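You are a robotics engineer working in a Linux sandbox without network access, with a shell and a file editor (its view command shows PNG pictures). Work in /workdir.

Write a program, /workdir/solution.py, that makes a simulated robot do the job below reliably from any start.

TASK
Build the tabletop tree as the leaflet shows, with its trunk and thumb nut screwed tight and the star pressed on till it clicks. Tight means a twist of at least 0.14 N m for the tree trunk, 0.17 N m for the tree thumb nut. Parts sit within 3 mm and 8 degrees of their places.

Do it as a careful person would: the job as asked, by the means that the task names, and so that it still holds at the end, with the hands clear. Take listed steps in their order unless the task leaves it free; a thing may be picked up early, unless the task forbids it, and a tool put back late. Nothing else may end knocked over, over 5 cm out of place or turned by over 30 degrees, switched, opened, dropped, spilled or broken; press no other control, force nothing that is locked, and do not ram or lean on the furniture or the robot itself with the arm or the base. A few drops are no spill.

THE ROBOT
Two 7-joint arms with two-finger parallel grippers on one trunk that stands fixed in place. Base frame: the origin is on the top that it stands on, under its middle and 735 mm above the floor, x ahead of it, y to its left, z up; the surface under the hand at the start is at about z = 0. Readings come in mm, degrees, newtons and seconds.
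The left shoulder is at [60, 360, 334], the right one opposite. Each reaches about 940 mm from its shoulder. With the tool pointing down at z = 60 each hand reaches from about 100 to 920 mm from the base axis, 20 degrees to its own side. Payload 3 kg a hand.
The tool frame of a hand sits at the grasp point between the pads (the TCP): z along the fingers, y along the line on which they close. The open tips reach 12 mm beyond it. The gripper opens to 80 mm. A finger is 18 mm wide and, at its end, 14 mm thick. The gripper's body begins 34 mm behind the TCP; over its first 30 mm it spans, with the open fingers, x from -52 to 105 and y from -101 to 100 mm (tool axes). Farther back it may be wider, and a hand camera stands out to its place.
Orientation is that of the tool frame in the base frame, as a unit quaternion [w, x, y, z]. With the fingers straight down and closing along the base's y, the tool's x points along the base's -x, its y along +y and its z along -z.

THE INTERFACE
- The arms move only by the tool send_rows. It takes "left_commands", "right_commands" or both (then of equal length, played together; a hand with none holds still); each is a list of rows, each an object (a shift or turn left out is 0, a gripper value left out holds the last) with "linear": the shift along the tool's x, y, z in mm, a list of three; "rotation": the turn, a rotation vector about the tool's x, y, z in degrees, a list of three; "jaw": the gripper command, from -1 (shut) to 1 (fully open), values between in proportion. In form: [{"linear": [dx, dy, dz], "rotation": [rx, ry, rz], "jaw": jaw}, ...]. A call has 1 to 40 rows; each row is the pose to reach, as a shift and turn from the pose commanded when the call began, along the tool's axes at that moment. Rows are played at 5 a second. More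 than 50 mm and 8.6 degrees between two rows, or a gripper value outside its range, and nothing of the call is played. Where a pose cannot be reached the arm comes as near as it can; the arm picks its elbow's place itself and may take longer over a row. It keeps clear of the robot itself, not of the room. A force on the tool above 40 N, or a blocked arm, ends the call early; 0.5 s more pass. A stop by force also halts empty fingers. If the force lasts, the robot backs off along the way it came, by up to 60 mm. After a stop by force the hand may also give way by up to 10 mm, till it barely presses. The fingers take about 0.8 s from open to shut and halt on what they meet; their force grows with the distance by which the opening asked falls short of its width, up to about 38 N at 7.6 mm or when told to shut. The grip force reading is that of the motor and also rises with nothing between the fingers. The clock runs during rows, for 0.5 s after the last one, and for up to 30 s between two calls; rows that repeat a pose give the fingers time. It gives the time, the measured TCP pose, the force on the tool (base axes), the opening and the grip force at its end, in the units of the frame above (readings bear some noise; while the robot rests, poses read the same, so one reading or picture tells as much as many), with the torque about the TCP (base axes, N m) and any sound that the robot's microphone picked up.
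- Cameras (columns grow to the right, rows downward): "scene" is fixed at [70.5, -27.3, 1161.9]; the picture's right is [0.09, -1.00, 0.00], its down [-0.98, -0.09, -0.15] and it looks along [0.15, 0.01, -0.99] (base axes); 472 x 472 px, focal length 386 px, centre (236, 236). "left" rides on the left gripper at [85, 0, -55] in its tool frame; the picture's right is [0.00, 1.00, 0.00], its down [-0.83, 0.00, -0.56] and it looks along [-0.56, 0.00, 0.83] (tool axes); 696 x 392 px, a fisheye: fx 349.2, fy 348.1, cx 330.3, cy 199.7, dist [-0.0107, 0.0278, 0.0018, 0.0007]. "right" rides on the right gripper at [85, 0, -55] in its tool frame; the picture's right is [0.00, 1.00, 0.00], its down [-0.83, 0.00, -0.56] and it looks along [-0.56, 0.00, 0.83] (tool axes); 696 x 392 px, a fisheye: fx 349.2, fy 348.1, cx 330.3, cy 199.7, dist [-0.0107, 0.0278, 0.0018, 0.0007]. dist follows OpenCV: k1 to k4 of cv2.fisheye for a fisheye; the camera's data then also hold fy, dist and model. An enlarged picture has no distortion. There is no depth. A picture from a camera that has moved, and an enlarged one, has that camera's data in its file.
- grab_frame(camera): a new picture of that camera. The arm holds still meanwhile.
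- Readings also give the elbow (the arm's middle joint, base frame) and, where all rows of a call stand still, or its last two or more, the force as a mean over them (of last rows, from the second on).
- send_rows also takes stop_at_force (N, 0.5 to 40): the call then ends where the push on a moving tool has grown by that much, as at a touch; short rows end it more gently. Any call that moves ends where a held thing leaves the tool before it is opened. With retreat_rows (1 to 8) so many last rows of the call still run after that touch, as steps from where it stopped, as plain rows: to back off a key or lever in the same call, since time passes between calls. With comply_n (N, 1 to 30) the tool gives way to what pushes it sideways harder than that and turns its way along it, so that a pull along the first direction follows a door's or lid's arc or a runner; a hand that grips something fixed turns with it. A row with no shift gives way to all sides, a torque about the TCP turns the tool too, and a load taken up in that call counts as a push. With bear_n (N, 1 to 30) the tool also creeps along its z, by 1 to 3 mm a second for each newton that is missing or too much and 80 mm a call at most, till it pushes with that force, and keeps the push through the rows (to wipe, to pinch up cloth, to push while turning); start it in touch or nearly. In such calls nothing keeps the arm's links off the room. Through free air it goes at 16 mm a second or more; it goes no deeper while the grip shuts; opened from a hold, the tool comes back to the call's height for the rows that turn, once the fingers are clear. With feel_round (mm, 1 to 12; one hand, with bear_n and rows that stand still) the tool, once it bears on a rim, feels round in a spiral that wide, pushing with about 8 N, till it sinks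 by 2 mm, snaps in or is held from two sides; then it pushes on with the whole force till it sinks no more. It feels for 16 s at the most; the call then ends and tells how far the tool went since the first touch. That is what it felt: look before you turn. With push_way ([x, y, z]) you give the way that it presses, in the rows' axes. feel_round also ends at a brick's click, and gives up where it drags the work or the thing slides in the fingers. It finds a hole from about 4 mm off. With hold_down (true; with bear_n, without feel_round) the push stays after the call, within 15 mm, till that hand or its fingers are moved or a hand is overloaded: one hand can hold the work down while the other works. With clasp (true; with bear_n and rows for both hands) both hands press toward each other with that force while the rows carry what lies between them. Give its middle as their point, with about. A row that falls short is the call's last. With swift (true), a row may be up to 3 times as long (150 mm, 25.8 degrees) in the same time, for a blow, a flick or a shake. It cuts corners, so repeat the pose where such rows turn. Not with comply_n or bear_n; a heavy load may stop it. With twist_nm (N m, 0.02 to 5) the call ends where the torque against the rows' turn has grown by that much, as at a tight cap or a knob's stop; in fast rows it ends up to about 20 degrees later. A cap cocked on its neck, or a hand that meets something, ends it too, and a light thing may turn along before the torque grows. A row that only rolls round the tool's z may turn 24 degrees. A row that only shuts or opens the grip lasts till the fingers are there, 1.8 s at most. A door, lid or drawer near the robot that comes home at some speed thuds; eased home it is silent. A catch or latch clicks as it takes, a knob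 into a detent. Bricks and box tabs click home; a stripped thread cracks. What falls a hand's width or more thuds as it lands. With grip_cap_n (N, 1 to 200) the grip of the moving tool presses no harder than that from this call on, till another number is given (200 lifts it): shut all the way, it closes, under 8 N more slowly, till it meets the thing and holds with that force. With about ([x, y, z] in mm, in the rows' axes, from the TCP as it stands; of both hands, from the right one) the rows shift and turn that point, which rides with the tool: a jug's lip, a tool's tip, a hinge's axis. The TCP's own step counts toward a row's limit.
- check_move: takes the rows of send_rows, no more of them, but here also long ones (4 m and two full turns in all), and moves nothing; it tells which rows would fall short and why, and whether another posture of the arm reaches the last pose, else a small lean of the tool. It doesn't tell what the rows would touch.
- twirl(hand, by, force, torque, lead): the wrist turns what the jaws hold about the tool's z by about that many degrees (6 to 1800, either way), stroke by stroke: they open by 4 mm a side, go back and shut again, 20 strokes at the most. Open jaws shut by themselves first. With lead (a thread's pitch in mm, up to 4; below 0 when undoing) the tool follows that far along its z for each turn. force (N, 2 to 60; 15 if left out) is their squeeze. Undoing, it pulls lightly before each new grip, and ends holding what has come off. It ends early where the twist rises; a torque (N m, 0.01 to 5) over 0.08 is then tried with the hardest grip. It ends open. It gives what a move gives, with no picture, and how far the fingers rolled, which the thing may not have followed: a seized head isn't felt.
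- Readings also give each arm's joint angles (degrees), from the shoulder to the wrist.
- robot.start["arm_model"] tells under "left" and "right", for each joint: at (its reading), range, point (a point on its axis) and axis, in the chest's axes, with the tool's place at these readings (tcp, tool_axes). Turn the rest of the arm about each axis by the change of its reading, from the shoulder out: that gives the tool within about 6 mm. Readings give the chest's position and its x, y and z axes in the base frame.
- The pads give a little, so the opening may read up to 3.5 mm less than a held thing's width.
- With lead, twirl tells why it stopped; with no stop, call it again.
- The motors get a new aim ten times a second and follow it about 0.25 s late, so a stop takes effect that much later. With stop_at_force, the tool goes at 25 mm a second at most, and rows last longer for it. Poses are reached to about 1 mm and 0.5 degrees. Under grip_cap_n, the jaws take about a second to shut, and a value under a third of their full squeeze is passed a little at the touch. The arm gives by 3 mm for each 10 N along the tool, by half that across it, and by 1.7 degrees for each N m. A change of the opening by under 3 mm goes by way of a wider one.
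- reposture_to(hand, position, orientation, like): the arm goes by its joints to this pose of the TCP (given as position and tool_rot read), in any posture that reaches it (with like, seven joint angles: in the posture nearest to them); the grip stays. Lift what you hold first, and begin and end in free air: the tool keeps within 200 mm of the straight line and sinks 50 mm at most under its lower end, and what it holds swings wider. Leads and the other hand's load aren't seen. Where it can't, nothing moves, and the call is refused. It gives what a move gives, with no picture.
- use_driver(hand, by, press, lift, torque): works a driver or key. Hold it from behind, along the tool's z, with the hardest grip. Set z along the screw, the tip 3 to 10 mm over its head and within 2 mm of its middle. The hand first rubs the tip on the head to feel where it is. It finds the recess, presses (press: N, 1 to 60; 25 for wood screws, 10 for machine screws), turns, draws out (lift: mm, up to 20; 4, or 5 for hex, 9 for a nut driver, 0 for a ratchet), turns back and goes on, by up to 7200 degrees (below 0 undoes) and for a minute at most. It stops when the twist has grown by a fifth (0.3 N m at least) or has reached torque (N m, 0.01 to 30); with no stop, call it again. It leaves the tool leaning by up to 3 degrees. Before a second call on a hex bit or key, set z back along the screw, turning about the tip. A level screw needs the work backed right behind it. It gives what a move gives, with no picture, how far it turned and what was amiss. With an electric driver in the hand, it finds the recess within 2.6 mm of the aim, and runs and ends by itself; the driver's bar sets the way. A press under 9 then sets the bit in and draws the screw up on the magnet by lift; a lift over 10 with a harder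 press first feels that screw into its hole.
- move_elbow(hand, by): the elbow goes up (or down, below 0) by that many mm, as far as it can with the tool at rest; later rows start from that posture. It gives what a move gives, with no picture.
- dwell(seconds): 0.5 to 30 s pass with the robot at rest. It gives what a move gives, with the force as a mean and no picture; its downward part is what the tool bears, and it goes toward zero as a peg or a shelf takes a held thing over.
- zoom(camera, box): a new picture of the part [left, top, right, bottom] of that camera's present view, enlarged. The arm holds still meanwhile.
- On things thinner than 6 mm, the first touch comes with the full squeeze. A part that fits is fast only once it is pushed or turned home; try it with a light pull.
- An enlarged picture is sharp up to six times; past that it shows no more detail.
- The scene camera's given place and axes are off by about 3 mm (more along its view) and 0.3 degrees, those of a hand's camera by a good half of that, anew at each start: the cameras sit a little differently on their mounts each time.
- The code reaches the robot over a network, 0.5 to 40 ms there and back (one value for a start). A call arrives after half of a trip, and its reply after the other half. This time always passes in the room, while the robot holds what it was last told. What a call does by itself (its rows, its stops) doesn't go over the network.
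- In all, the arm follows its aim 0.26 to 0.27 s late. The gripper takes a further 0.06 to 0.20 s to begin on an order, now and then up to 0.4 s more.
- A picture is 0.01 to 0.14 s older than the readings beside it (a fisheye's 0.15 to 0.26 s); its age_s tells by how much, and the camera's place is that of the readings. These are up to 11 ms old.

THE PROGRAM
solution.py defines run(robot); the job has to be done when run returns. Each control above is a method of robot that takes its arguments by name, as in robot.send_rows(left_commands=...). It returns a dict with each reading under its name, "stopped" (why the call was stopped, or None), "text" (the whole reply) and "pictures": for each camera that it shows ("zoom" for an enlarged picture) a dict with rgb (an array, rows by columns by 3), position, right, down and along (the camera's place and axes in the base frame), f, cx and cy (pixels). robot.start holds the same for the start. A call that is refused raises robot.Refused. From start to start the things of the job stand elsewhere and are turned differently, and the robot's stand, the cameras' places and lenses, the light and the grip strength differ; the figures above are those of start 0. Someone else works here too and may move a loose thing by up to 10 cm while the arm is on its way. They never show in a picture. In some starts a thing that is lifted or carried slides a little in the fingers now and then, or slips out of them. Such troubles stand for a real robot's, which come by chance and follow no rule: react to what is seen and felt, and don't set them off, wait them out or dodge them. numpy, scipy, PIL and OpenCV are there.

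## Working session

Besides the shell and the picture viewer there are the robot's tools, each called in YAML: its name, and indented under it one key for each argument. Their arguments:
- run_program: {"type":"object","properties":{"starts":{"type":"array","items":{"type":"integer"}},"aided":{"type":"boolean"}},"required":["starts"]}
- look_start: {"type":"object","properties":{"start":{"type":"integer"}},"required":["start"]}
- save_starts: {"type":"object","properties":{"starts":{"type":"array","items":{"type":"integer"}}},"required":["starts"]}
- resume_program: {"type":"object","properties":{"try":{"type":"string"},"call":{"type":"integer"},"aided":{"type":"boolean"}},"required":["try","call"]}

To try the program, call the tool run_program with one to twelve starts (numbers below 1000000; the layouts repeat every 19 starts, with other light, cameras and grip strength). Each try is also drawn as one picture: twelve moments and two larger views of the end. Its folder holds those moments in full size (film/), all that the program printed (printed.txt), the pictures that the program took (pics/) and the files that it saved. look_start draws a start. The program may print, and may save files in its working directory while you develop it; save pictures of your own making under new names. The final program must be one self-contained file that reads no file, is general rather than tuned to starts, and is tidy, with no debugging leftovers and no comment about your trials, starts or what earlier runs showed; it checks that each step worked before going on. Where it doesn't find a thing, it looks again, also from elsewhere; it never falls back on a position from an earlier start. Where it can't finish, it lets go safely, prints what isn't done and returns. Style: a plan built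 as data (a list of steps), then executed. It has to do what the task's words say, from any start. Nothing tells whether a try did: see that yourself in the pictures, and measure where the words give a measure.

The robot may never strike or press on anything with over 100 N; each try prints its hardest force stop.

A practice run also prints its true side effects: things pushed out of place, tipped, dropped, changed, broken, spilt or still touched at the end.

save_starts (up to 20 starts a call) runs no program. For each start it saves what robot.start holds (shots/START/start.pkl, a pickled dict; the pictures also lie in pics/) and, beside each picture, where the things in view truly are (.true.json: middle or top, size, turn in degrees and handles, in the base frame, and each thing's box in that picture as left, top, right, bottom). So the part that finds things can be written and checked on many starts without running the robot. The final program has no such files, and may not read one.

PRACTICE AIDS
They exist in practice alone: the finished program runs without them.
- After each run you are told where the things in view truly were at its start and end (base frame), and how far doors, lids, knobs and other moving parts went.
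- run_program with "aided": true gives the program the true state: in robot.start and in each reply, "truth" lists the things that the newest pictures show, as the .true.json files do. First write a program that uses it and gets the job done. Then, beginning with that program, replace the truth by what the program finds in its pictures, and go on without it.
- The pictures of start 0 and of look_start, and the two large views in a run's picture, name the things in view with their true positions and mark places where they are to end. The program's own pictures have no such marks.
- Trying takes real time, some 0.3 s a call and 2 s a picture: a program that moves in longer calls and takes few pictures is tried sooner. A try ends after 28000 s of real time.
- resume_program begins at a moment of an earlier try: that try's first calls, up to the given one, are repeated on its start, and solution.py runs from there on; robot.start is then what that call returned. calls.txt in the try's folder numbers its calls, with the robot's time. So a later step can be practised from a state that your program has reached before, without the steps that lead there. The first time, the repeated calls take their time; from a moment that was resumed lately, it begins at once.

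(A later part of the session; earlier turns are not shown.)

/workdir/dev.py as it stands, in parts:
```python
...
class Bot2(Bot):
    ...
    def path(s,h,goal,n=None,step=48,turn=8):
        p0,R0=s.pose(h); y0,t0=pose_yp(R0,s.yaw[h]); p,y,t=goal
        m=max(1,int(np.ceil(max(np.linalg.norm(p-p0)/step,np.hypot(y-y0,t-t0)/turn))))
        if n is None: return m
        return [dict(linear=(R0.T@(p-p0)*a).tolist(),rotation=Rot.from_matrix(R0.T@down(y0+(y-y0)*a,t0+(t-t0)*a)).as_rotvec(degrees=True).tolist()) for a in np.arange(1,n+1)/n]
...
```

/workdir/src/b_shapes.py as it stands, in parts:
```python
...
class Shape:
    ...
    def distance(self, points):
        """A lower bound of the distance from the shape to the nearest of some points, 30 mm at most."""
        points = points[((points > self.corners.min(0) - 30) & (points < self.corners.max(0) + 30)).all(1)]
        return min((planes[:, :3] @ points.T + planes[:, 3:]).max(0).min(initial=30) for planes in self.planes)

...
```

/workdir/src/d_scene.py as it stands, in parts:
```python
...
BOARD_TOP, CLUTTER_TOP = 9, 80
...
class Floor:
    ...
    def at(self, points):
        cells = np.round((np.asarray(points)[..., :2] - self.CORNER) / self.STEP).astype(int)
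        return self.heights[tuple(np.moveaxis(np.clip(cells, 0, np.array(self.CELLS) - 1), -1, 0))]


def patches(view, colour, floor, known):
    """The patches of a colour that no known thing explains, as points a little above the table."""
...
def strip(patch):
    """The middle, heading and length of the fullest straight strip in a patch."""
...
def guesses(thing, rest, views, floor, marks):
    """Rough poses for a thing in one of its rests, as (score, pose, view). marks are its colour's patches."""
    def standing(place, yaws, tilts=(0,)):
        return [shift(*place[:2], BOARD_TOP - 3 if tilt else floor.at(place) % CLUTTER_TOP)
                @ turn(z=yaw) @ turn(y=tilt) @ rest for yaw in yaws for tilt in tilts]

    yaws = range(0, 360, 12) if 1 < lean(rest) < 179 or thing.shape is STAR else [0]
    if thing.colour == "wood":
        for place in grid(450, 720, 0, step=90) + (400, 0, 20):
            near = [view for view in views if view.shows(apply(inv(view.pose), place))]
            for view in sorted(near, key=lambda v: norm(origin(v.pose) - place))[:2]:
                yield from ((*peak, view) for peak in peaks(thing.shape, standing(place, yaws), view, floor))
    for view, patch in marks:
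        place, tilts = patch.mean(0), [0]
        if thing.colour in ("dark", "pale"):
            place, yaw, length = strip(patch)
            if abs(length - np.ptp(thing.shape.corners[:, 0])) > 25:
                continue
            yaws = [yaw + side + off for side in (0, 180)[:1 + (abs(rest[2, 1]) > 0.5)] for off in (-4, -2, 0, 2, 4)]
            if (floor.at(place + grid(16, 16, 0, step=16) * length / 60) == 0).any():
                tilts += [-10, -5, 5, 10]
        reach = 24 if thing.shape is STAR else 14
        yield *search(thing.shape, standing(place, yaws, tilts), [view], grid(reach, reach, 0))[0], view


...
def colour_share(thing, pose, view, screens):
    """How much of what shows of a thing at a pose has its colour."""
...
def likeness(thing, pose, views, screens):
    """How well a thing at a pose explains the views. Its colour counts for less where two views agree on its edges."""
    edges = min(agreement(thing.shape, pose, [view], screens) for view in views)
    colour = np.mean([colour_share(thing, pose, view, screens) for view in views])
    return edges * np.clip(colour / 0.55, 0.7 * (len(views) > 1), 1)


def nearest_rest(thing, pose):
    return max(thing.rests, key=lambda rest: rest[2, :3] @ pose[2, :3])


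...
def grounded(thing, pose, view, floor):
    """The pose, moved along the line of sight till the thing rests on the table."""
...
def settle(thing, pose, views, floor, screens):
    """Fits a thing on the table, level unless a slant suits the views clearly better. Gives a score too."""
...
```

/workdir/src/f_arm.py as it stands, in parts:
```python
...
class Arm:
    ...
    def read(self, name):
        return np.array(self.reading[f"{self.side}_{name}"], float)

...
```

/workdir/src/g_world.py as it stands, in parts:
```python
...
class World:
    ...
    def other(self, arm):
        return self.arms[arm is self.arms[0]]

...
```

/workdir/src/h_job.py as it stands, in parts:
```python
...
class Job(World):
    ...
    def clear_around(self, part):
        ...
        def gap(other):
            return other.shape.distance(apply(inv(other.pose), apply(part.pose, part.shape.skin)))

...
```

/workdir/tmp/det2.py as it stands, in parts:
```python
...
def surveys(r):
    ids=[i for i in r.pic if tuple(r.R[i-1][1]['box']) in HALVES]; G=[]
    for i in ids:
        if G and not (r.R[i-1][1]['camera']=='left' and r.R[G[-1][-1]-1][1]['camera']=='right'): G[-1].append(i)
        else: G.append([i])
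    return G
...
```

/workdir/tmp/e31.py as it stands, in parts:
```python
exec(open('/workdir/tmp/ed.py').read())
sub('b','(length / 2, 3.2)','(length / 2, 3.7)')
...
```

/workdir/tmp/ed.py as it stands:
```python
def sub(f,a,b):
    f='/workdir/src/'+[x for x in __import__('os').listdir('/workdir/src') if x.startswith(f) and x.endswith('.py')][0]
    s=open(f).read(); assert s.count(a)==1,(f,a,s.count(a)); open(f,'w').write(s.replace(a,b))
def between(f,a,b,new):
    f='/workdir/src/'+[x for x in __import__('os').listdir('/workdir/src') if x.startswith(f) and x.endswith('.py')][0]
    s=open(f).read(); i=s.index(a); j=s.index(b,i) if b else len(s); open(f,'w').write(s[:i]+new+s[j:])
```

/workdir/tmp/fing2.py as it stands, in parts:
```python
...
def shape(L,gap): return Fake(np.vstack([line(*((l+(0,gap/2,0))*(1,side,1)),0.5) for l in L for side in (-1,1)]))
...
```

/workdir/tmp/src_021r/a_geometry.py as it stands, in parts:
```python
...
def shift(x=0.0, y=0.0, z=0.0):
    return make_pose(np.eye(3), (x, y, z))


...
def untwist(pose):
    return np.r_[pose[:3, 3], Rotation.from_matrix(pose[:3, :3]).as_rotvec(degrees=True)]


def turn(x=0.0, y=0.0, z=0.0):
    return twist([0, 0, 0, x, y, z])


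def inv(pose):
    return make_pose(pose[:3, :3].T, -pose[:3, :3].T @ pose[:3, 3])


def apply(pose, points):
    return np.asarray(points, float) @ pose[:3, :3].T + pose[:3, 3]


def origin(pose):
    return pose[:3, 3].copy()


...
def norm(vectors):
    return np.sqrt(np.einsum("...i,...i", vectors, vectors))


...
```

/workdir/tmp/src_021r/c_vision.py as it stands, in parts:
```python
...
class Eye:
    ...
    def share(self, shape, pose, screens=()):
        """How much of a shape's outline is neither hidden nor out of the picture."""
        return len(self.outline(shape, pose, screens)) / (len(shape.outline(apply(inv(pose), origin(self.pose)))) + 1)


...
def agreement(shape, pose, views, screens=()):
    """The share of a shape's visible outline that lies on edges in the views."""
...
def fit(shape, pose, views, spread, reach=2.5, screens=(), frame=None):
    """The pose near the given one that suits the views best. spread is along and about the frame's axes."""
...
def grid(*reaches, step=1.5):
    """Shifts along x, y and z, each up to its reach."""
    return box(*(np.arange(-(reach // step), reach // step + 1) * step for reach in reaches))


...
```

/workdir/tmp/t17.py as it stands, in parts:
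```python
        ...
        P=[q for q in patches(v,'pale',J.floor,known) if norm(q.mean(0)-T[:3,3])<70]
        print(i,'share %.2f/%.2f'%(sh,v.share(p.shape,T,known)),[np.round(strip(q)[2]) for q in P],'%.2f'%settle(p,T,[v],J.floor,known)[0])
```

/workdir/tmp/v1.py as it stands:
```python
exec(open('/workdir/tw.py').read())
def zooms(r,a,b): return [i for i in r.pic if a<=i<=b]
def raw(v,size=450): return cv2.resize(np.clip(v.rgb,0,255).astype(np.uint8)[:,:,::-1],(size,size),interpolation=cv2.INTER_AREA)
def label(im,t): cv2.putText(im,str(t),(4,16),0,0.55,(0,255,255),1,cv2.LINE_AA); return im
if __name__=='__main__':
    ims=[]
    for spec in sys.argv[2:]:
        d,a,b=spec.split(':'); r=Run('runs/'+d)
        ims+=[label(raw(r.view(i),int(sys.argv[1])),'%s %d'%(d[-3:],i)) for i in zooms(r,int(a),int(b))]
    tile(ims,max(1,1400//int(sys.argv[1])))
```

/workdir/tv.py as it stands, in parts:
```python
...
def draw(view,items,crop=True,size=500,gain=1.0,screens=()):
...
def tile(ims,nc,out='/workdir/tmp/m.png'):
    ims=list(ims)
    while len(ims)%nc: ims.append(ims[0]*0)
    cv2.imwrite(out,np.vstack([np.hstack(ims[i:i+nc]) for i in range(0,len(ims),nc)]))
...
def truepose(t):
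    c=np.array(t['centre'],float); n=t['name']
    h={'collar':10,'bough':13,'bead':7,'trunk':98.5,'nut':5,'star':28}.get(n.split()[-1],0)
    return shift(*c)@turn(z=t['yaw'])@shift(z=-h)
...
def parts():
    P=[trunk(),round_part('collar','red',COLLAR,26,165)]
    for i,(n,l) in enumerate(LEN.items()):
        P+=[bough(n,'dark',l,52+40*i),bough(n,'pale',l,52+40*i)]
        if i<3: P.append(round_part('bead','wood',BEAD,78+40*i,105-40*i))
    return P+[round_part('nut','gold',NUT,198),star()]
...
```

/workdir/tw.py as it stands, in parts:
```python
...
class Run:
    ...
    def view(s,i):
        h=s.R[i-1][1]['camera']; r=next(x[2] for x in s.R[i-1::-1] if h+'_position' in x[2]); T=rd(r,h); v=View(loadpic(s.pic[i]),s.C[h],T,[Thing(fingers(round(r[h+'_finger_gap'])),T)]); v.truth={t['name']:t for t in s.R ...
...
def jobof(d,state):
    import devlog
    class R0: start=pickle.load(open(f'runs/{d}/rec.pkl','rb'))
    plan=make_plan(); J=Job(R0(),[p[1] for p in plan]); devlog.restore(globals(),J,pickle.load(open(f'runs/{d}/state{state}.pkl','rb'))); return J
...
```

```bash
cd /workdir; cat build.py devlog.py tmp/ed.py tmp/det2.py tmp/mock.py tw.py; cat tmp/t16.py; ls runs
```

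```text
"""python3 build.py [final | key=value ...]  (script=FILE, state=FILE, stop=N)"""
import sys,glob
src=''.join(open(f).read() for f in sorted(glob.glob('/workdir/src/[a-z]_*.py')))
if sys.argv[1:]!=['final']:
    cfg=dict(a.split('=',1) for a in sys.argv[1:])
    if 'script' in cfg: cfg['script']=open(cfg['script']).read()
    if 'stop' in cfg: cfg['stop']=int(cfg['stop'])
    src+="\n\n_run = run\ndef run(robot):\n    import sys; sys.path.insert(0,'/workdir'); import devlog\n    devlog.main(globals(),robot,%r)\n"%cfg
compile(src,'solution.py','exec'); open('/workdir/solution.py','w').write(src); print(len(src.split('\n')),'lines')
"""dev instrumentation: logs calls, truth errors, saves states for resume, replay records"""
import numpy as np, pickle, time, os, json, traceback, functools, sys
np.set_printoptions(precision=1,suppress=True,linewidth=200)
class Abort(BaseException): pass
class Proxy:
    def __init__(s,robot,log):
        s.r=robot; s.start=robot.start; s.Refused=robot.Refused; s.n=0; s.log=log; s.truth=robot.start.get('truth') or []; s.t=robot.start.get('t'); s.hook=None
        s.rec=open('rec.pkl','wb'); pickle.dump(robot.start,s.rec)
    def __getattr__(s,name):
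        def f(**k):
            if os.path.exists('/workdir/tmp/abort') or os.path.exists('/workdir/tmp/abort%d'%os.getpid()): raise Abort()
            if s.hook: s.hook(name,k)
            s.n+=1
            try: r=getattr(s.r,name)(**k)
            except s.Refused as e:
                s.log('  #%d %s REFUSED %s'%(s.n,name,e)); pickle.dump((name,k,str(e)),s.rec); raise
            pickle.dump((name,k,{a:b for a,b in r.items() if a!='pictures'}),s.rec); s.rec.flush()
            if name=='zoom': s.truth=r.get('truth') or []
            s.t=r.get('t',s.t)
            h=k.get('hand') or ('left' if 'left_commands' in k else 'right' if 'right_commands' in k else None)
            ex=' | '.join(l for l in r['text'].split('\n') if not l.startswith(('left_','right_','chest','t:','left ','right ')) or 'out of reach' in l)
            o=' '.join('%s=%s'%(a[:5],b) for a,b in k.items() if not a.endswith('commands') and a not in('hand','push_way','position','orientation','like','hold_down'))
            if name in('dwell',): s.log('  #%d dwell'%s.n); return r
            ex=ex.replace('the force on the tool changed by as much as was asked','FORCE').replace("; the commanded pose now lies on the row's line, as far along as the tool got",'').replace('stopped in row','ST')
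            if h and h+'_position' in r:
                s.log('  #%d %s %s n%d %s p%s F%s Tz%.2f gap%.1f q%s %s'%(s.n,name[:5],h[0],len(k.get(h+'_commands',())),o or '',r[h+'_position'],r[h+'_wrist_force'],r[h+'_ft_torque'][2],r[h+'_finger_gap'],np.round(r[h+'_joint angles'][3:]).astype(int).tolist(),ex[:260]))
            else: s.log('  #%d %s %s %s'%(s.n,name,o,ex[:200] if name!='zoom' else ''))
            return r
        return f
def snapshot(job):
    return dict(parts=[(p.pose,p.placed) for p in job.parts],base=job.base.pose,fix=[(a.camera.fix,a.camera.wood) for a in job.arms],floor=job.floor and vars(job.floor),leaf=job.fixtures[3].pose if len(job.fixtures)>3 else None)
def restore(G,job,S):
    for p,(pose,pl) in zip(job.parts,S['parts']): p.pose,p.placed=pose,pl
    job.base.pose=S['base']
    for a,(f,w) in zip(job.arms,S['fix']): a.camera.fix,a.camera.wood=f,w
    job.floor=G['Floor'].__new__(G['Floor']); vars(job.floor).update(S['floor']); job.fixtures.append(G['Thing'](G['LEAFLET'],S['leaf']))
def instrument(G,P,log,cfg={}):
    Job,World,Arm=G['Job'],G['World'],G['Arm']; origin,heading,lean,inv,untwist=(G[k] for k in('origin','heading','lean','inv','untwist'))
    def terr(name,mid,pose):
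        T=[t for t in P.truth if t['name'].endswith(name)]
        if not T: return 'no truth'
        t=min(T,key=lambda t:np.linalg.norm(mid-t['centre']))
        return 'err %s yaw %.1f tilt %.1f/%s'%(mid-t['centre'],G['wrap'](heading(pose)-t['yaw'],180),lean(pose),t['tilt'])+(' tyaw %s'%t['yaw'] if name=='base' else '')
    def show(t): return '%s None'%t.name if t.pose is None else '%s %s y%.1f %s'%(t.name,t.middle,heading(t.pose),terr(t.name,t.middle,t.pose))
    def way(w): return None if w is None else '%s c%.1f hold%s w%.0f at%s short%.0f'%(w.arm.side,w.cost,untwist(w.hold.tool@inv(G['pointing'](0,0))),w.hold.width,origin(w.pose),w.short)
    def wrapm(C,name,after=None,before=None):
        if not hasattr(C,name): return
        f=getattr(C,name)
        @functools.wraps(f)
        def g(s,*a,**k):
            c=time.process_time()
            if before: before(s,*a,**k)
            try: r=f(s,*a,**k)
            except G['Trouble'] as e:
                log('%s TROUBLE %s'%(name,e)); raise
            if after: log('%s [cpu %.1f] %s'%(name,time.process_time()-c,after(s,r,*a,**k)))
            return r
        setattr(C,name,g)
    like=G['likeness']; last=[]
    def likeness(*a): r=like(*a); last.append(round(float(r),2)); return r
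    G['likeness']=likeness
    agr=G['agreement']; lasta=[]
    def agreement(*a): r=agr(*a); lasta.append(round(float(r),2)); return r
    G['agreement']=agreement
    wrapm(Arm,'calibrate',lambda s,r:'%s %s %s %s'%(s.side,r,untwist(s.camera.fix),lasta[-1]))
    wrapm(World,'look_for',lambda s,r,*a:' | '.join('%s %s'%(t.name,'None' if t.pose is None else np.round(t.middle)) for t in [s.base]+s.parts if not getattr(t,'placed',0)))
    wrapm(World,'sight',lambda s,r,arm,part,*a:show(part)+' like %s'%last[-3:])
    wrapm(World,'sight_tip',lambda s,r,*a:show(s.base)+' agr %s'%lasta[-2:]+' trunk '+terr('trunk',s.base.middle+[0,0,111.5],s.base.pose))
    prev=[None]
    def held(s,r,arm):
        t=arm.riders(arm.pose)[1]; return 'change %s %s agr %s'%(untwist(inv(prev[0])@arm.hold.tool),terr(arm.part.name,t.middle,t.pose),lasta[-2:])
    wrapm(World,'sight_held',held,lambda s,arm:prev.__setitem__(0,arm.hold.tool))
    wrapm(World,'find_on_rod',lambda s,r,part,*a:'%s %s miss %s like %s'%(r,show(part),untwist(inv(s.seat(part))@part.pose) if part.pose is not None else None,last[-2:]))
    wrapm(Job,'improve',lambda s,r,part:'%s: take %s / put %s'%(part.name,way(r[0]),way(r[1])))
    wrapm(Job,'take',lambda s,r,part,*a,**k:part.name)
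    wrapm(Job,'enter',lambda s,r,arm:'%s peck %s'%(way(r),origin(r.pose)-origin(s.seat(arm.part))))
    wrapm(Job,'pressing',lambda s,r,*a:way(r))
    wrapm(Job,'regrip',lambda s,r,*a:way(r))
    wrapm(Job,'lower',lambda s,r,arm,tool,*a:'%s left %.1f'%(r,arm.pose[2,3]-tool[2,3]))
    wrapm(Job,'twist',lambda s,r,*a:'%.3f'%r)
    wrapm(Job,'hand_over',lambda s,r,*a:'',lambda s,*a:log('HANDOVER'))
    def step(s,action,part,*a):
        i=s.parts.index(part); log('STEP %d %s (after call %d)'%(i,part.name,P.n)); pickle.dump(snapshot(s),open('state%d.pkl'%i,'wb'))
        if i==cfg.get('stop'): raise Abort()
    wrapm(Job,'carry_out',lambda s,r,*a:str(r),step)
def main(G,robot,cfg):
    os.makedirs('/workdir/tmp/live',exist_ok=True)
    f=open('log.txt','w'); live=open('/workdir/tmp/live/%d_%d.txt'%(time.time()%100000,os.getpid()),'w'); t0=time.time(); P=None
    def log(m):
        for o in (f,live): o.write('%4.0f %5.0f %s\n'%(time.time()-t0,P.t if P else 0,m)); o.flush()
    P=Proxy(robot,log); instrument(G,P,log,cfg)
    G['print']=lambda *a:(log('PRINT '+' '.join(map(str,a))),print(*a))
    try:
        if cfg.get('script'):
            D=dict(G); D.update(P=P,log=log,cfg=cfg,restore=restore,G=G); exec(cfg['script'],D)
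        elif cfg.get('state'):
            plan=G['make_plan'](); job=G['Job'](P,[s[1] for s in plan])
            restore(G,job,pickle.load(open(cfg['state'],'rb')))
            for st in plan:
                if not st[1].placed and not job.carry_out(*st): break
            job.withdraw()
        else: G['_run'](P)
    except Abort: log('ABORT')
    except Exception: log(traceback.format_exc()); print(traceback.format_exc()[-600:])
    import resource; log('END cpu %.0f rss %.0f'%(time.process_time(),resource.getrusage(0).ru_maxrss/1000))

def sub(f,a,b):
    f='/workdir/src/'+[x for x in __import__('os').listdir('/workdir/src') if x.startswith(f) and x.endswith('.py')][0]
    s=open(f).read(); assert s.count(a)==1,(f,a,s.count(a)); open(f,'w').write(s.replace(a,b))
def between(f,a,b,new):
    f='/workdir/src/'+[x for x in __import__('os').listdir('/workdir/src') if x.startswith(f) and x.endswith('.py')][0]
    s=open(f).read(); i=s.index(a); j=s.index(b,i) if b else len(s); open(f,'w').write(s[:i]+new+s[j:])
"""survey regression on recorded runs"""
import sys; sys.path.insert(0,'/workdir')
exec(open('/workdir/tmp/v1.py').read().split("if __name__")[0])
def surveys(r):
    ids=[i for i in r.pic if tuple(r.R[i-1][1]['box']) in HALVES]; G=[]
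    for i in ids:
        if G and not (r.R[i-1][1]['camera']=='left' and r.R[G[-1][-1]-1][1]['camera']=='right'): G[-1].append(i)
        else: G.append([i])
    return G
for d in sys.argv[1:]:
    r=Run('runs/'+d,1); steps=[(int(a),int(b)) for a,b in re.findall(r'STEP (\d+) .*call (\d+)',open(r.d+'/log.txt').read())]; seen=collections.Counter()
    for g in surveys(r):
        k=max(s for s,c in steps if c<g[0]); seen[k]+=1
        if seen[k]>3: continue
        J=jobof(d,max(k,1)); V=[r.view(i) for i in g]; T={(t['name'],tuple(t['centre'])):t for v,i in zip(V,g) for t in r.R[i-1][2]['truth']}
        loose=J.parts[k:]+[J.base]*(k==0)
        for p in loose: p.pose=None
        if k==0:
            for p in J.parts: p.pose=None
        t0=time.process_time()
        for th in (False,True): find([p for p in loose if p.pose is None],V,J.floor,J.things(),th)
        out=[]
        for p in loose:
            C=[t for t in T.values() if t['name'].endswith(p.name)]
            if p.pose is None: out.append('MISS %s %s'%(p.name,[(t['centre'],t['tilt']) for t in C][:1])); continue
            if p is J.base or not C: continue
            t=min(C,key=lambda t:norm(p.middle-t['centre'])); e=norm(p.middle-t['centre'])
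            if e>3.5 or abs(min(lean(p.pose),180-lean(p.pose))-min(t['tilt'],180-t['tilt']))>4: out.append('%s e%.0f tilt %.0f/%.0f'%(p.name,e,lean(p.pose),t['tilt']))
        print(d[4:],k,g[0],len(g),'%.0fs'%(time.process_time()-t0),out,flush=True)
"""dry run with a kinematic robot and no vision: catches python errors, limits, wall and self contact"""
exec(open('/workdir/tw.py').read())
def follow(R,q,pose,n=3):
    for _ in range(n):
        T,p,a=R.forward(q); J=np.hstack([np.cross(np.radians(a),origin(T)-p)/4,a]).T
        e=np.r_[(origin(pose)-origin(T))/4,untwist(pose@inv(T))[3:]]
        if norm(e)<0.05: break
        d=J.T@np.linalg.solve(J@J.T+1e-3*np.eye(6),e); q=q+d/max(1,abs(d).max()/15)
    return q
RANGE=np.array(st['arm_model']['left']['range'])
def who():
    f=sys._getframe(); N=[]
    while f: N.append(f.f_code.co_name); f=f.f_back
    return '<'.join(n for n in N if n not in('who','note','check','send_rows','call','play','move','<module>','reposture_to','carry_out','__enter__','__exit__'))
class Mock:
    class Refused(Exception): pass
    def __init__(s):
        s.start=st; s.r={k:v for k,v in st.items() if k!='pictures'}; s.P={}; s.t=0; s.calls=0; s.J=None; s.q={h:np.array(st[h+'_joint angles']) for h in('left','right')}; s.worst={}; s.body={}; s.swings=0
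    def note(s,key,v,extra=''):
        if v<s.worst.get(key,(1e9,))[0]: s.worst[key]=(round(float(v)),who()+' '+s.part+extra)
    def check(s,h,q):
        a=s.J.arms[h=='right']; T,p,ax=a.reach.forward(q); s.q[h]=q
        m=np.minimum(q-RANGE[:,0],RANGE[:,1]-q); s.note('limit',m.min(),' j%d'%(m.argmin()+1))
        if h=='left': s.note('wall',s.wall-max(p[3,1]+55*abs(ax[3,1])+62,p[4,1]+60))
        s.body[h]=np.vstack([np.linspace(p[0],p[3],5),np.linspace(p[3],p[4],6),np.linspace(p[6]-107*T[:3,2],origin(T)-34*T[:3,2],5)])
        if len(s.body)==2 and 'hand_over' not in who(): s.note('arms',norm(s.body['left'][:,None]-s.body['right']).min())
        return T
    def out(s,h,P,stopped=None):
        s.calls+=1; s.t+=0.6; s.P[h]=P; r=dict(s.r); r[h+'_position']=origin(P).tolist(); r[h+'_tool_rot']=np.roll(Rotation.from_matrix(P[:3,:3]).as_quat(),1).tolist()
        r[h+'_joint angles']=s.q[h].tolist(); r[h+'_wrist_force']=[0,0,8*('press_star' in who())]; r[h+'_ft_torque']=[0,0,0.3]
        r[h+'_elbow']=s.J.arms[h=='right'].reach.forward(s.q[h])[1][3].tolist(); r['stopped']=stopped; r['text']='heard: snap'; s.r=r; return r
    def pose(s,h): return s.P.get(h,s.J.arms[h=='right'].pose)
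    def send_rows(s,**k):
        h='left' if 'left_commands' in k else 'right'; R=k[h+'_commands']; P0=s.pose(h); assert 0<len(R)<=40; prev=P0; s.t+=0.2*len(R); a=s.J.arms[h=='right']
        for P in [P0@twist(r['linear']+r['rotation']) for r in R]:
            d=untwist(inv(prev)@P); assert norm(d[:3])<50 and norm(d[3:])<8.6,d; prev=P
            T=s.check(h,follow(a.reach,s.q[h],P)); s.note('-miss',-norm(origin(T)-origin(P)))
        if 'jaw' in R[-1]:
            g=(R[-1]['jaw']+1)*40; f=sys._getframe(3); s.r[h+'_finger_gap']=f.f_locals['width'] if f.f_code.co_name=='grip' else g
        stop='torque' if 'twist_nm' in k or (k.get('stop_at_force') and s.r[h+'_finger_gap']==0) else None
        return s.out(h,prev,stop)
    def reposture_to(s,hand,position,orientation,like):
        s.t+=3; s.swings+=1; a=s.J.arms[hand=='right']; T=np.array([s.check(hand,q) for q in np.linspace(s.q[hand],like,12)]); p=T[:,:3,3]
        s.note('-sink',p[:,2].min()-min(p[0,2],p[-1,2])); s.note('-bow',-norm(np.cross(p-p[0],unit(p[-1]-p[0]))).max())
        sp=s.J.space(); s.note('-air',-sp.headroom(a,T).max()); s.note('-hit',-sp.hand_lifts(T,[s.r[hand+'_finger_gap']]*12)[2].max().clip(0))
        return s.out(hand,make_pose(Rotation.from_quat(np.roll(orientation,-1)).as_matrix(),position))
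    def twirl(s,hand,by,**k): s.r[hand+'_finger_gap']+=8; s.t+=by/16; return s.out(hand,s.pose(hand))
    def dwell(s,seconds): s.t+=0.5; return dict(s.r,stopped=None)
Arm.look=lambda *a:None
World.sight=lambda s,arm,part,tool:s.stereo(arm,part,tool,12)
World.sight_tip=lambda s,arm,tool:s.stereo(arm,Thing(ROD_TIP if s.on_rod(s.parts[0]) else STUD,s.seat(s.parts[0])),tool,14,s.parts[0])
World.sight_held=lambda *a:None
BAD=set(map(int,os.environ.get('BAD','').split()))
def fr(s,part,*a):
    i=s.parts.index(part); part.pose=s.seat(part)
    if i in s.bad: s.bad.remove(i); part.pose=up(max(3,part.rim-27)*(i%2),part.pose@turn(z=20))
    return True
World.find_on_rod=fr
def lf(s,*a):
    print('   look_for')
    for p,pose in zip(s.parts,s.first):
        if p.pose is None and p not in [a.part for a in s.arms]: p.pose=pose
World.look_for=lf
Arm.zoom=lambda *a:None
if __name__=='__main__':
  for n in sys.argv[1:]:
    W=world(int(n)); plan=make_plan(); M=Mock(); J=M.J=Job(M,[p[1] for p in plan]); J.floor,J.fixtures,J.base=W.floor,W.fixtures,W.base; M.wall=J.base.pose[1,3]+695; J.bad=set(BAD)
    for a,b in zip(J.parts,W.parts): a.pose=b.pose
    if n=='17': p=J.parts[11]; p.pose=shift(139,63,0)@turn(z=-78)@p.rests[1]
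    J.first=[p.pose for p in J.parts]
    t0=time.time(); print('layout',n); M.part='survey'
    for sv in SURVEYS: J.survey(sv)
    for step in plan:
        M.part=step[1].name
        if not J.carry_out(*step): print('FAILED',step[1].name); step[1].placed=True; step[1].pose=J.seat(step[1])
    J.withdraw(); print('  sim %.0f'%M.t,'calls',M.calls,'swings',M.swings,'cpu %.0f'%(time.time()-t0))
    LIM={'limit':8,'wall':15,'arms':175,'-miss':-2,'-sink':-35,'-bow':-170,'-air':-15,'-hit':-1}
    print('  ',{k:v[0] for k,v in M.worst.items()})
    for k,v in M.worst.items():
        if v[0]<LIM[k]: print('    ',k,v,flush=True)
exec(open('/workdir/tv.py').read().replace('[a-e]','[a-z]'))
st=pickle.load(open('shots/0/start.pkl','rb'))
class Rb: start=st
def world(s):
    plan=make_plan(); J=Job(Rb(),[p[1] for p in plan]); P,base,leaf,F=layout(s)
    for a,b in zip(J.parts,P): a.pose=b.pose
    J.base.pose=base.pose; J.fixtures.append(leaf); J.floor=F
    return J
def recs(d):
    f=open(d+'/rec.pkl','rb'); st=pickle.load(f); R=[]
    try:
        while 1: R.append(pickle.load(f))
    except EOFError: return st,R
class Run:
    def __init__(s,d,state=None):
        s.d=d; s.st,s.R=recs(d); s.C=camsof(s.st)
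        S=s.S=pickle.load(open(sorted(glob.glob(d+'/state*.pkl'),key=os.path.getmtime)[-1] if state is None else f'{d}/state{state}.pkl','rb'))
        for h,(f,w) in zip(('left','right'),S['fix']): s.C[h].fix,s.C[h].wood=f,w
        s.pic=dict(zip([i for i,r in enumerate(s.R,1) if r[0]=='zoom'],sorted(glob.glob(d+'/pics/*_zoom.png'),key=lambda f:int(os.path.basename(f).split('_')[0]))))
    def view(s,i):
        h=s.R[i-1][1]['camera']; r=next(x[2] for x in s.R[i-1::-1] if h+'_position' in x[2]); T=rd(r,h); v=View(loadpic(s.pic[i]),s.C[h],T,[Thing(fingers(round(r[h+'_finger_gap'])),T)]); v.truth={t['name']:t for t in s.R[i-1][2].get('truth') or []}; return v
    def recal(s):
        for h in s.C:
            ids=[i for i in s.pic if s.R[i-1][1]['camera']==h and s.R[i-1][1]['box'][1]==262][:2]
            a=Arm.__new__(Arm); a.camera=s.C[h]; it=iter(ids); a.zoom=lambda box:s.view(next(it)); a.calibrate()
        return s
def jobof(d,state):
    import devlog
    class R0: start=pickle.load(open(f'runs/{d}/rec.pkl','rb'))
    plan=make_plan(); J=Job(R0(),[p[1] for p in plan]); devlog.restore(globals(),J,pickle.load(open(f'runs/{d}/state{state}.pkl','rb'))); return J
def sway(w): return None if w is None else '%s c%.1f hold%s w%.0f at%s yaw%.0f short%.0f'%(w.arm.side,w.cost,untwist(w.hold.tool@inv(pointing(0,0))).round(),w.hold.width,origin(w.pose).round(),heading(w.pose),w.short)
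import sys; sys.path.insert(0,'/workdir')
exec(open('/workdir/tw.py').read())
J=jobof('021_start20',4); b=J.parts[4]; print(b.middle)
print([sway(w) for w in J.takings(b,J.space(b))[:2]])
sp=J.parts[9]; print(sp.middle,[sway(w) for w in J.takings(sp,J.space(sp))[:2]])
sp.pose=None
print([sway(w) for w in J.takings(b,J.space(b))[:2]])
for p in J.parts[5:]: p.pose=None
print([sway(w) for w in J.takings(b,J.space(b))[:2]])
S=J.space(b); print(J.floor.at(b.middle+grid(40,40,0,step=20)).reshape(5,5))
for arm in J.arms:
  for pitch in (-60,-50,-40,-30,0,24,36,50,60):
    h=holds([(0,0,9,24,0)],[pitch])[0]; T=b.pose@np.array(ALL_TURNS)@h.tool
    st=[arm.reach.solve(shift(z=r)@T) for r in (0,80,200)]
    L=S.hand_lifts(T,[38]*24)[0]; A=S.under(S.arm,*st[0][2].transpose(2,0,1))[0]
    ok=np.isfinite(st[0][0]); print(arm.side,pitch,[(int(heading(b.pose)+15*i)%360,*[int(min(99,s[0][i])) for s in st],int(L[i]),int(A[i])) for i in np.nonzero(ok)[0] if L[i]<40 and A[i]<200][:7])
002_start1
003_start0
004_start0
005_start0
006_start0
007_start0
008_start0
009_start0
010_start0
011_start0
012_start0
013_start0
014_start0
014_start1
014_start15
014_start17
014_start2
014_start8
015_start0
015_start19
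015_start38
016_start0
016_start13
016_start2
016_start7
017_start0
017_start11
017_start13
017_start2
017_start7
018_start0
018_start11
018_start13
018_start16
018_start17
018_start18
018_start2
018_start7
019_start0
019_start13
019_start16
019_start17
019_start18
019_start2
019_start7
020_start100
020_start126
020_start149
020_start19
020_start55
020_start56
020_start59
020_start83
021_start103
021_start123
021_start143
021_start163
021_start20
021_start41
021_start61
021_start82
```

```bash
cd /workdir; cat > tmp/e32.py <<'EOF'
exec(open('/workdir/tmp/ed.py').read())
sub('d','place + grid(16, 16, 0, step=16) * length / 60','place + grid(16, 16, 0, step=16)[:, :2] * length / 60')
sub('h','return other.shape.distance(apply(inv(other.pose), apply(part.pose, part.shape.skin)))',
 'return norm(apply(other.pose, other.shape.skin[::5])[:, None] - apply(part.pose, part.shape.corners)).min()')
EOF
python3 tmp/e32.py; (python3 tmp/det2.py 021_start123 021_start41 021_start61 021_start20 > tmp/f1.txt 2>&1 &) ; python3 tmp/det2.py 021_start103 021_start143 021_start82 021_start163; sleep 20; cat tmp/f1.txt; python3 tmp/t16.py | head -3
```

```text
start103 0 9 8 9s ['shortest pale bough e9 tilt 0/0']
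start103 9 523 12 5s []
start103 9 566 12 4s []
start103 9 612 8 4s ['thumb nut e4 tilt 0/0']
start143 0 8 8 10s ['longest pale bough e10 tilt 0/0', 'long pale bough e9 tilt 0/0']
start143 3 289 12 7s ['long pale bough e12 tilt 0/0']
start143 3 334 12 7s ['long pale bough e9 tilt 0/0']
start143 3 377 8 6s ['MISS longest pale bough [([493.0, -232.0, 16.0], 90)]', 'long pale bough e9 tilt 0/0', 'shortest pale bough e51 tilt 90/90']
start82 0 8 8 9s ['MISS longest dark bough [([336.0, 260.0, 22.0], 0)]']
start82 0 34 12 11s ['longest pale bough e14 tilt 0/0']
start163 0 9 8 9s ['longest pale bough e10 tilt 0/0']
start123 0 9 8 9s ['longest dark bough e10 tilt 0/0', 'MISS long pale bough [([181.0, -260.0, 19.0], 6)]']
start123 0 35 12 49s ['MISS longest dark bough [([216.0, -20.0, 22.0], 0)]', 'long pale bough e22 tilt 172/6']
start123 0 69 12 10s ['longest dark bough e10 tilt 0/0', 'MISS long pale bough [([181.0, -260.0, 19.0], 6)]', 'short pale bough e426 tilt 5/0']
start123 6 463 8 5s ['MISS long pale bough [([180.0, -260.0, 19.0], 6)]']
start41 0 9 8 10s ['MISS longest dark bough [([366.0, 251.0, 22.0], 0)]']
start41 0 34 12 12s []
start41 0 112 12 11s ['MISS longest pale bough [([460.0, -375.0, 22.0], 0)]']
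start41 3 382 8 5s []
start41 12 933 12 1s ['MISS shortest pale bough [([426.0, -111.0, 229.0], 44)]']
start41 12 966 12 1s ['MISS shortest pale bough [([426.0, -111.0, 229.0], 44)]']
start41 12 1001 8 1s ['MISS shortest pale bough [([426.0, -111.0, 229.0], 44)]']
[  78.1 -227.7    7. ]
[]
[ 130.8 -183.8   17.7] ['left c2.1 hold[-34.   0.  17.   0. -20.   0.] w14 at[ 132. -184.    5.] yaw175 short0', 'left c2.2 hold[-28.   0.  17.   0. -20.   0.] w14 at[ 132. -184.    5.] yaw175 short0']
```

```bash
cd /workdir; cat > tmp/e33.py <<'EOF'
exec(open('/workdir/tmp/ed.py').read())
between('d','def grounded(','def settle(','''def grounded(thing, pose, view, floor):
    """The pose, moved along the line of sight till the thing rests on the table."""
    points = apply(pose, thing.shape.skin)
    underside = points[points[:, 2] < points[:, 2].min() + 1.5]
    stand = apply(nearest_rest(thing, pose), thing.shape.skin)[:, 2].min()
    ray = apply(pose, thing.shape.middle) - origin(view.pose)
    return shift(*ray * (np.median(floor.at(underside) % CLUTTER_TOP) + stand - underside[:, 2].min()) / ray[2]) @ pose


''')
EOF
python3 tmp/e33.py; python3 tmp/t16.py | tail -22 & python3 tmp/det2.py 021_start123 021_start143; wait; cat tv.py tmp/v1.py
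```

```text
 [0 0 0 0 0]
 [0 0 0 0 0]
 [0 0 0 0 0]
 [0 0 0 0 0]]
left -60 []
left -50 []
left -40 []
left -30 []
left 0 []
left 24 []
left 36 []
left 50 [(30, 0, 0, 0, 5, -55), (45, 1, 0, 0, 5, -55)]
left 60 [(30, 1, 1, 0, 16, -20)]
right -60 []
right -50 [(240, 0, 99, 1, 36, -64)]
right -40 []
right -30 []
right 0 []
right 24 []
right 36 []
right 50 [(30, 1, 99, 99, 5, -55), (45, 1, 99, 99, 5, -55), (60, 0, 99, 1, 5, -64)]
right 60 [(30, 0, 1, 1, 16, -20), (45, 0, 0, 0, 16, -13), (60, 0, 0, 0, 16, -38)]
start123 0 9 8 9s ['MISS long pale bough [([181.0, -260.0, 19.0], 6)]']
start123 0 35 12 47s ['MISS longest dark bough [([216.0, -20.0, 22.0], 0)]', 'long pale bough e22 tilt 172/6']
start123 0 69 12 10s ['MISS long pale bough [([181.0, -260.0, 19.0], 6)]', 'short pale bough e426 tilt 5/0']
start123 6 463 8 4s ['MISS long pale bough [([180.0, -260.0, 19.0], 6)]']
start143 0 8 8 9s []
start143 3 289 12 6s []
start143 3 334 12 7s []
start143 3 377 8 6s ['MISS longest pale bough [([493.0, -232.0, 16.0], 90)]', 'shortest pale bough e51 tilt 90/90']
import sys,glob,json,pickle,time,os
exec(''.join(open(f).read() for f in sorted(glob.glob('/workdir/src/[a-e]_*.py'))))
np.set_printoptions(precision=2,suppress=True,linewidth=160)
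def camera_pose(picture):
    axes = np.column_stack([picture["right"], picture["down"], picture["along"]])
    return make_pose(Rotation.from_matrix(axes).as_matrix(), picture["position"])
def rd(r,h): return make_pose(Rotation.from_quat(np.roll(np.array(r[h+'_tool_rot'],float),-1)).as_matrix(),r[h+'_position'])
def cams(s):
    st=pickle.load(open(f'/workdir/shots/{s%19}/start.pkl','rb'))
    return {h:Camera(st['pictures'][h],make_pose(np.array(st['arm_model'][h]['tool_axes']).T,st[h+'_position'])) for h in ('left','right')}
def loadpic(f):
    d=json.load(open(f[:-4]+'.json')); d={k:np.array(v) if isinstance(v,list) else v for k,v in d.items()}; d['rgb']=cv2.imread(f)[:,:,::-1]; return d
def draw(view,items,crop=True,size=500,gain=1.0,screens=()):
    im=np.clip(view.rgb*gain,0,255).astype(np.uint8)[:,:,::-1].copy(); P=[]
    for sh,p in items:
        e=view.outline(sh,p,screens)
        if len(e): P.append(view.trace(e,inv(view.pose)@p)[0])
    P=np.vstack(P) if P else np.array([[0,0],[695,695.]])
    c=(P.min(0)+P.max(0))/2; r=(P.max(0)-P.min(0)).max()*0.58+6
    if not crop: c=np.array([348,348.]); r=348
    k=size/(2*r); M=np.array([[k,0,-k*(c[0]-r)],[0,k,-k*(c[1]-r)]])
    im=cv2.warpAffine(im,M,(size,size),flags=cv2.INTER_CUBIC)
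    for q in P@M[:,:2].T+M[:,2]: cv2.circle(im,tuple((q*16).round().astype(int).tolist()),12,(255,0,255),-1,cv2.LINE_AA,4)
    return im
def tile(ims,nc,out='/workdir/tmp/m.png'):
    ims=list(ims)
    while len(ims)%nc: ims.append(ims[0]*0)
    cv2.imwrite(out,np.vstack([np.hstack(ims[i:i+nc]) for i in range(0,len(ims),nc)]))
def camsof(st): return {h:Camera(st['pictures'][h],rd(st,h)) for h in ('left','right')}
def sharp(sh,P,V,slack=0.25):
    hits=[]
    for v in V:
        e=v.outline(sh,P)
        if not len(e): continue
        k=v.scale(apply(P,e[:,0].mean(0))); miss,st=nearest_edges(v,*v.trace(e,inv(v.pose)@P),max(3,k*1.0),sh.dark)
        hits.extend(st*np.exp(-.5*(miss/k/slack)**2))
    return np.mean(hits)
class Fake(Shape):
    def __init__(s,e): s.edges=np.vstack(e); s.planes=[]; s.dark=False; s.barrels=(); s.middle=np.zeros(3)
def load15(s):
    recs,st=pickle.load(open(f'/workdir/runs/015_start{s}/recs.pkl','rb')); C=camsof(st)
    for h in C:
        V=[View(r['pic'],C[h]) for r in recs if r['tag']=='finger' and r['hand']==h][:2]
        x=adjust(OPEN_PADS,V,lambda x,v: v.pose@inv(twist(x))@inv(v.pose)@v.tool,[2,2,2,.1,.1,.3],[4,3,2,1,.6,.4,.3]); C[h].fix=twist(x)
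    return lambda tag,h:[View(r['pic'],C[h]) for r in recs if r['tag']==tag and r['hand']==h]

LEN=dict(longest=190,long=155,short=120,shortest=85)
def truepose(t):
    c=np.array(t['centre'],float); n=t['name']
    h={'collar':10,'bough':13,'bead':7,'trunk':98.5,'nut':5,'star':28}.get(n.split()[-1],0)
    return shift(*c)@turn(z=t['yaw'])@shift(z=-h)
def kit():
    U,SIDE,FLIP=np.eye(4),turn(x=90),turn(x=180)
    K=[Thing(BASE,None,'base','wood',resting(BASE,U)),Thing(TRUNK,None,'tree trunk','wood',resting(TRUNK,U,turn(x=93.5))),Thing(COLLAR,None,'tree collar','red',resting(COLLAR,U,FLIP,SIDE)),Thing(NUT,None,'tree thumb nut','gold',resting(NUT,U,SIDE)),Thing(STAR,None,'tree star','gold',[shift(z=8)]+resting(STAR,SIDE))]
    K+=[Thing(BEAD,None,'wooden bead','wood',resting(BEAD,U,SIDE)) for i in range(3)]
    for n,l in LEN.items():
        for c in ('dark','pale'):
            sh=bough_shape(l,c=='dark'); K.append(Thing(sh,None,f'{n} {c} bough',c,resting(sh,U,SIDE,FLIP)))
    return K
def parts():
    P=[trunk(),round_part('collar','red',COLLAR,26,165)]
    for i,(n,l) in enumerate(LEN.items()):
        P+=[bough(n,'dark',l,52+40*i),bough(n,'pale',l,52+40*i)]
        if i<3: P.append(round_part('bead','wood',BEAD,78+40*i,105-40*i))
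    return P+[round_part('nut','gold',NUT,198),star()]
def layout(s):
    T={}
    for c in ('scene','left','right'):
        for t in json.load(open(f'/workdir/shots/{s}/pics/000_{c}.true.json'))['things']: T[(t['name'],tuple(t['centre']))]=t
    T=list(T.values()); P=parts()
    tr=[t for t in T if t['name']=='tree trunk']; sr=[t for t in T if t['name']=='tree star']
    B=np.array(tr[0]['centre'][:2])-(120,-130) if tr else np.array(sr[0]['centre'][:2])+(150,180)
    for p in P:
        m=[t for t in T if t['name'].replace('tree ','').replace('wooden ','').replace('thumb ','')==p.name]
        if m: T.remove(m[0]); p.pose=truepose(m[0]); p.true=m[0]
    base=Thing(BASE,shift(*B,9)); leaf=Thing(LEAFLET,shift(B[0]+168,B[1],9))
    F=Floor.__new__(Floor); F.heights=np.full(Floor.CELLS,9); F.high=np.array([900,B[1]+695])
    for p in P:
        if p.pose is not None and p.true['foot_top_z'][0]<5: F.heights[norm(F.points(0)[...,:2]-p.middle[:2])<60]=0
    return P,base,leaf,F
exec(open('/workdir/tw.py').read())
def zooms(r,a,b): return [i for i in r.pic if a<=i<=b]
def raw(v,size=450): return cv2.resize(np.clip(v.rgb,0,255).astype(np.uint8)[:,:,::-1],(size,size),interpolation=cv2.INTER_AREA)
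def label(im,t): cv2.putText(im,str(t),(4,16),0,0.55,(0,255,255),1,cv2.LINE_AA); return im
if __name__=='__main__':
    ims=[]
    for spec in sys.argv[2:]:
        d,a,b=spec.split(':'); r=Run('runs/'+d)
        ims+=[label(raw(r.view(i),int(sys.argv[1])),'%s %d'%(d[-3:],i)) for i in zooms(r,int(a),int(b))]
    tile(ims,max(1,1400//int(sys.argv[1])))
```

```bash
cd /workdir; cat > tmp/t18.py <<'EOF'
import sys; sys.path.insert(0,'/workdir')
exec(open('/workdir/tmp/det2.py').read().split("for d in sys")[0])
d='021_start123'; r=Run('runs/'+d,1); J=jobof(d,1); G=surveys(r); ims=[]
p=J.parts[6]
for g in G[:3]:
  for i in g:
    v=r.view(i); T=[t for t in r.R[i-1][2]['truth'] if t['name'].endswith('long pale bough')]
    if not T: continue
    t=T[0]; P=truepose(t)
    if v.share(p.shape,P)<0.5: continue
    print(i,t['centre'],t['yaw'],t['tilt'],'share %.2f'%v.share(p.shape,P))
    for pa in patches(v,'pale',J.floor,[]):
        if norm(pa.mean(0)[:2]-P[:2,3])<90: print('   patch',len(pa),strip(pa), J.floor.at(pa.mean(0)))
    best=max(((likeness(p,q,[v],[]),q) for q in [fit(p.shape,shift(*t['centre'])@turn(z=t['yaw'])@turn(y=s)@shift(z=-13),[v],(4,4,4,3,3,3),3) for s in (-6,6)]),key=first)
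    print('   like',best[0],untwist(best[1]),agreement(p.shape,best[1],[v]),colour_share(p,best[1],v,[]))
    print('   settle',settle(p,best[1],[v],J.floor,[])[0])
    ims.append(draw(v,[(p.shape,best[1])],size=450))
tile(ims,3)
EOF
python3 tmp/t18.py
```

```text
14 [181.0, -260.0, 19.0] 49.0 6 share 0.72
   patch 1294 (array([ 195.6, -240.2]), 48.270633697509766, 124.24124145507812) 0
   like 0.888315793609828 [ 183.2 -259.8    4.1   -2.8   -6.    48.9] 0.888315793609828 0.9821428571428571
   settle 0.8448020512196127
28 [181.0, -260.0, 19.0] 49.0 6 share 0.85
   patch 1022 (array([ 177.5, -264. ]), 49.055809020996094, 133.92141723632812) 0
   like 0.8417874924213415 [ 182.  -260.3    7.8   -1.2   -5.8   48.8] 0.8417874924213415 0.9818181818181818
   settle 0.7872214225099762
35 [181.0, -260.0, 19.0] 49.0 6 share 1.00
   patch 1087 (array([ 189.2, -249.1]), 48.77009963989258, 144.25245666503906) 0
   like 0.8393616120014599 [ 181.8 -257.5    5.7    1.3   -4.    48.7] 0.8393616120014599 0.9736842105263158
   settle 0.789253064197925
58 [181.0, -260.0, 19.0] 49.0 6 share 1.00
   patch 1411 (array([ 183.4, -259.3]), 49.844669342041016, 149.9263458251953) 0
   like 0.8560619651347179 [ 182.4 -260.4    6.2   -1.5   -5.6   48.5] 0.8560619651347179 0.9848484848484849
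   settle 0.8086402206923305
63 [181.0, -260.0, 19.0] 49.0 6 share 1.00
   patch 1603 (array([ 188.5, -253.3]), 50.737876892089844, 146.2906494140625) 0
   like 0.8506484858493742 [ 183.1 -259.     6.6   -1.    -5.4   48.5] 0.8506484858493742 0.9855072463768116
   settle 0.8001107265637453
86 [181.0, -260.0, 19.0] 49.0 6 share 1.00
   patch 1062 (array([ 184.8, -253.4]), 48.856693267822266, 146.73764038085938) 0
   like 0.8468111897705505 [ 181.3 -259.     7.1   -1.3   -5.7   48.5] 0.8468111897705505 0.9846153846153847
   settle 0.7972947321924891
92 [181.0, -260.0, 19.0] 49.0 6 share 1.00
   patch 1218 (array([ 187.9, -251.3]), 48.5387077331543, 144.84088134765625) 0
   like 0.8497980282020626 [ 182.  -259.5    7.8   -0.5   -4.5   48.6] 0.8497980282020626 0.9736842105263158
   settle 0.797347648187745
96 [181.0, -260.0, 19.0] 49.0 6 share 1.00
   patch 1160 (array([ 182.8, -257.1]), 49.79631042480469, 147.52362060546875) 0
   like 0.8576137796178227 [ 181.6 -260.     7.4   -1.3   -5.8   48.6] 0.8576137796178227 0.9841269841269841
   settle 0.8058950845777715
```

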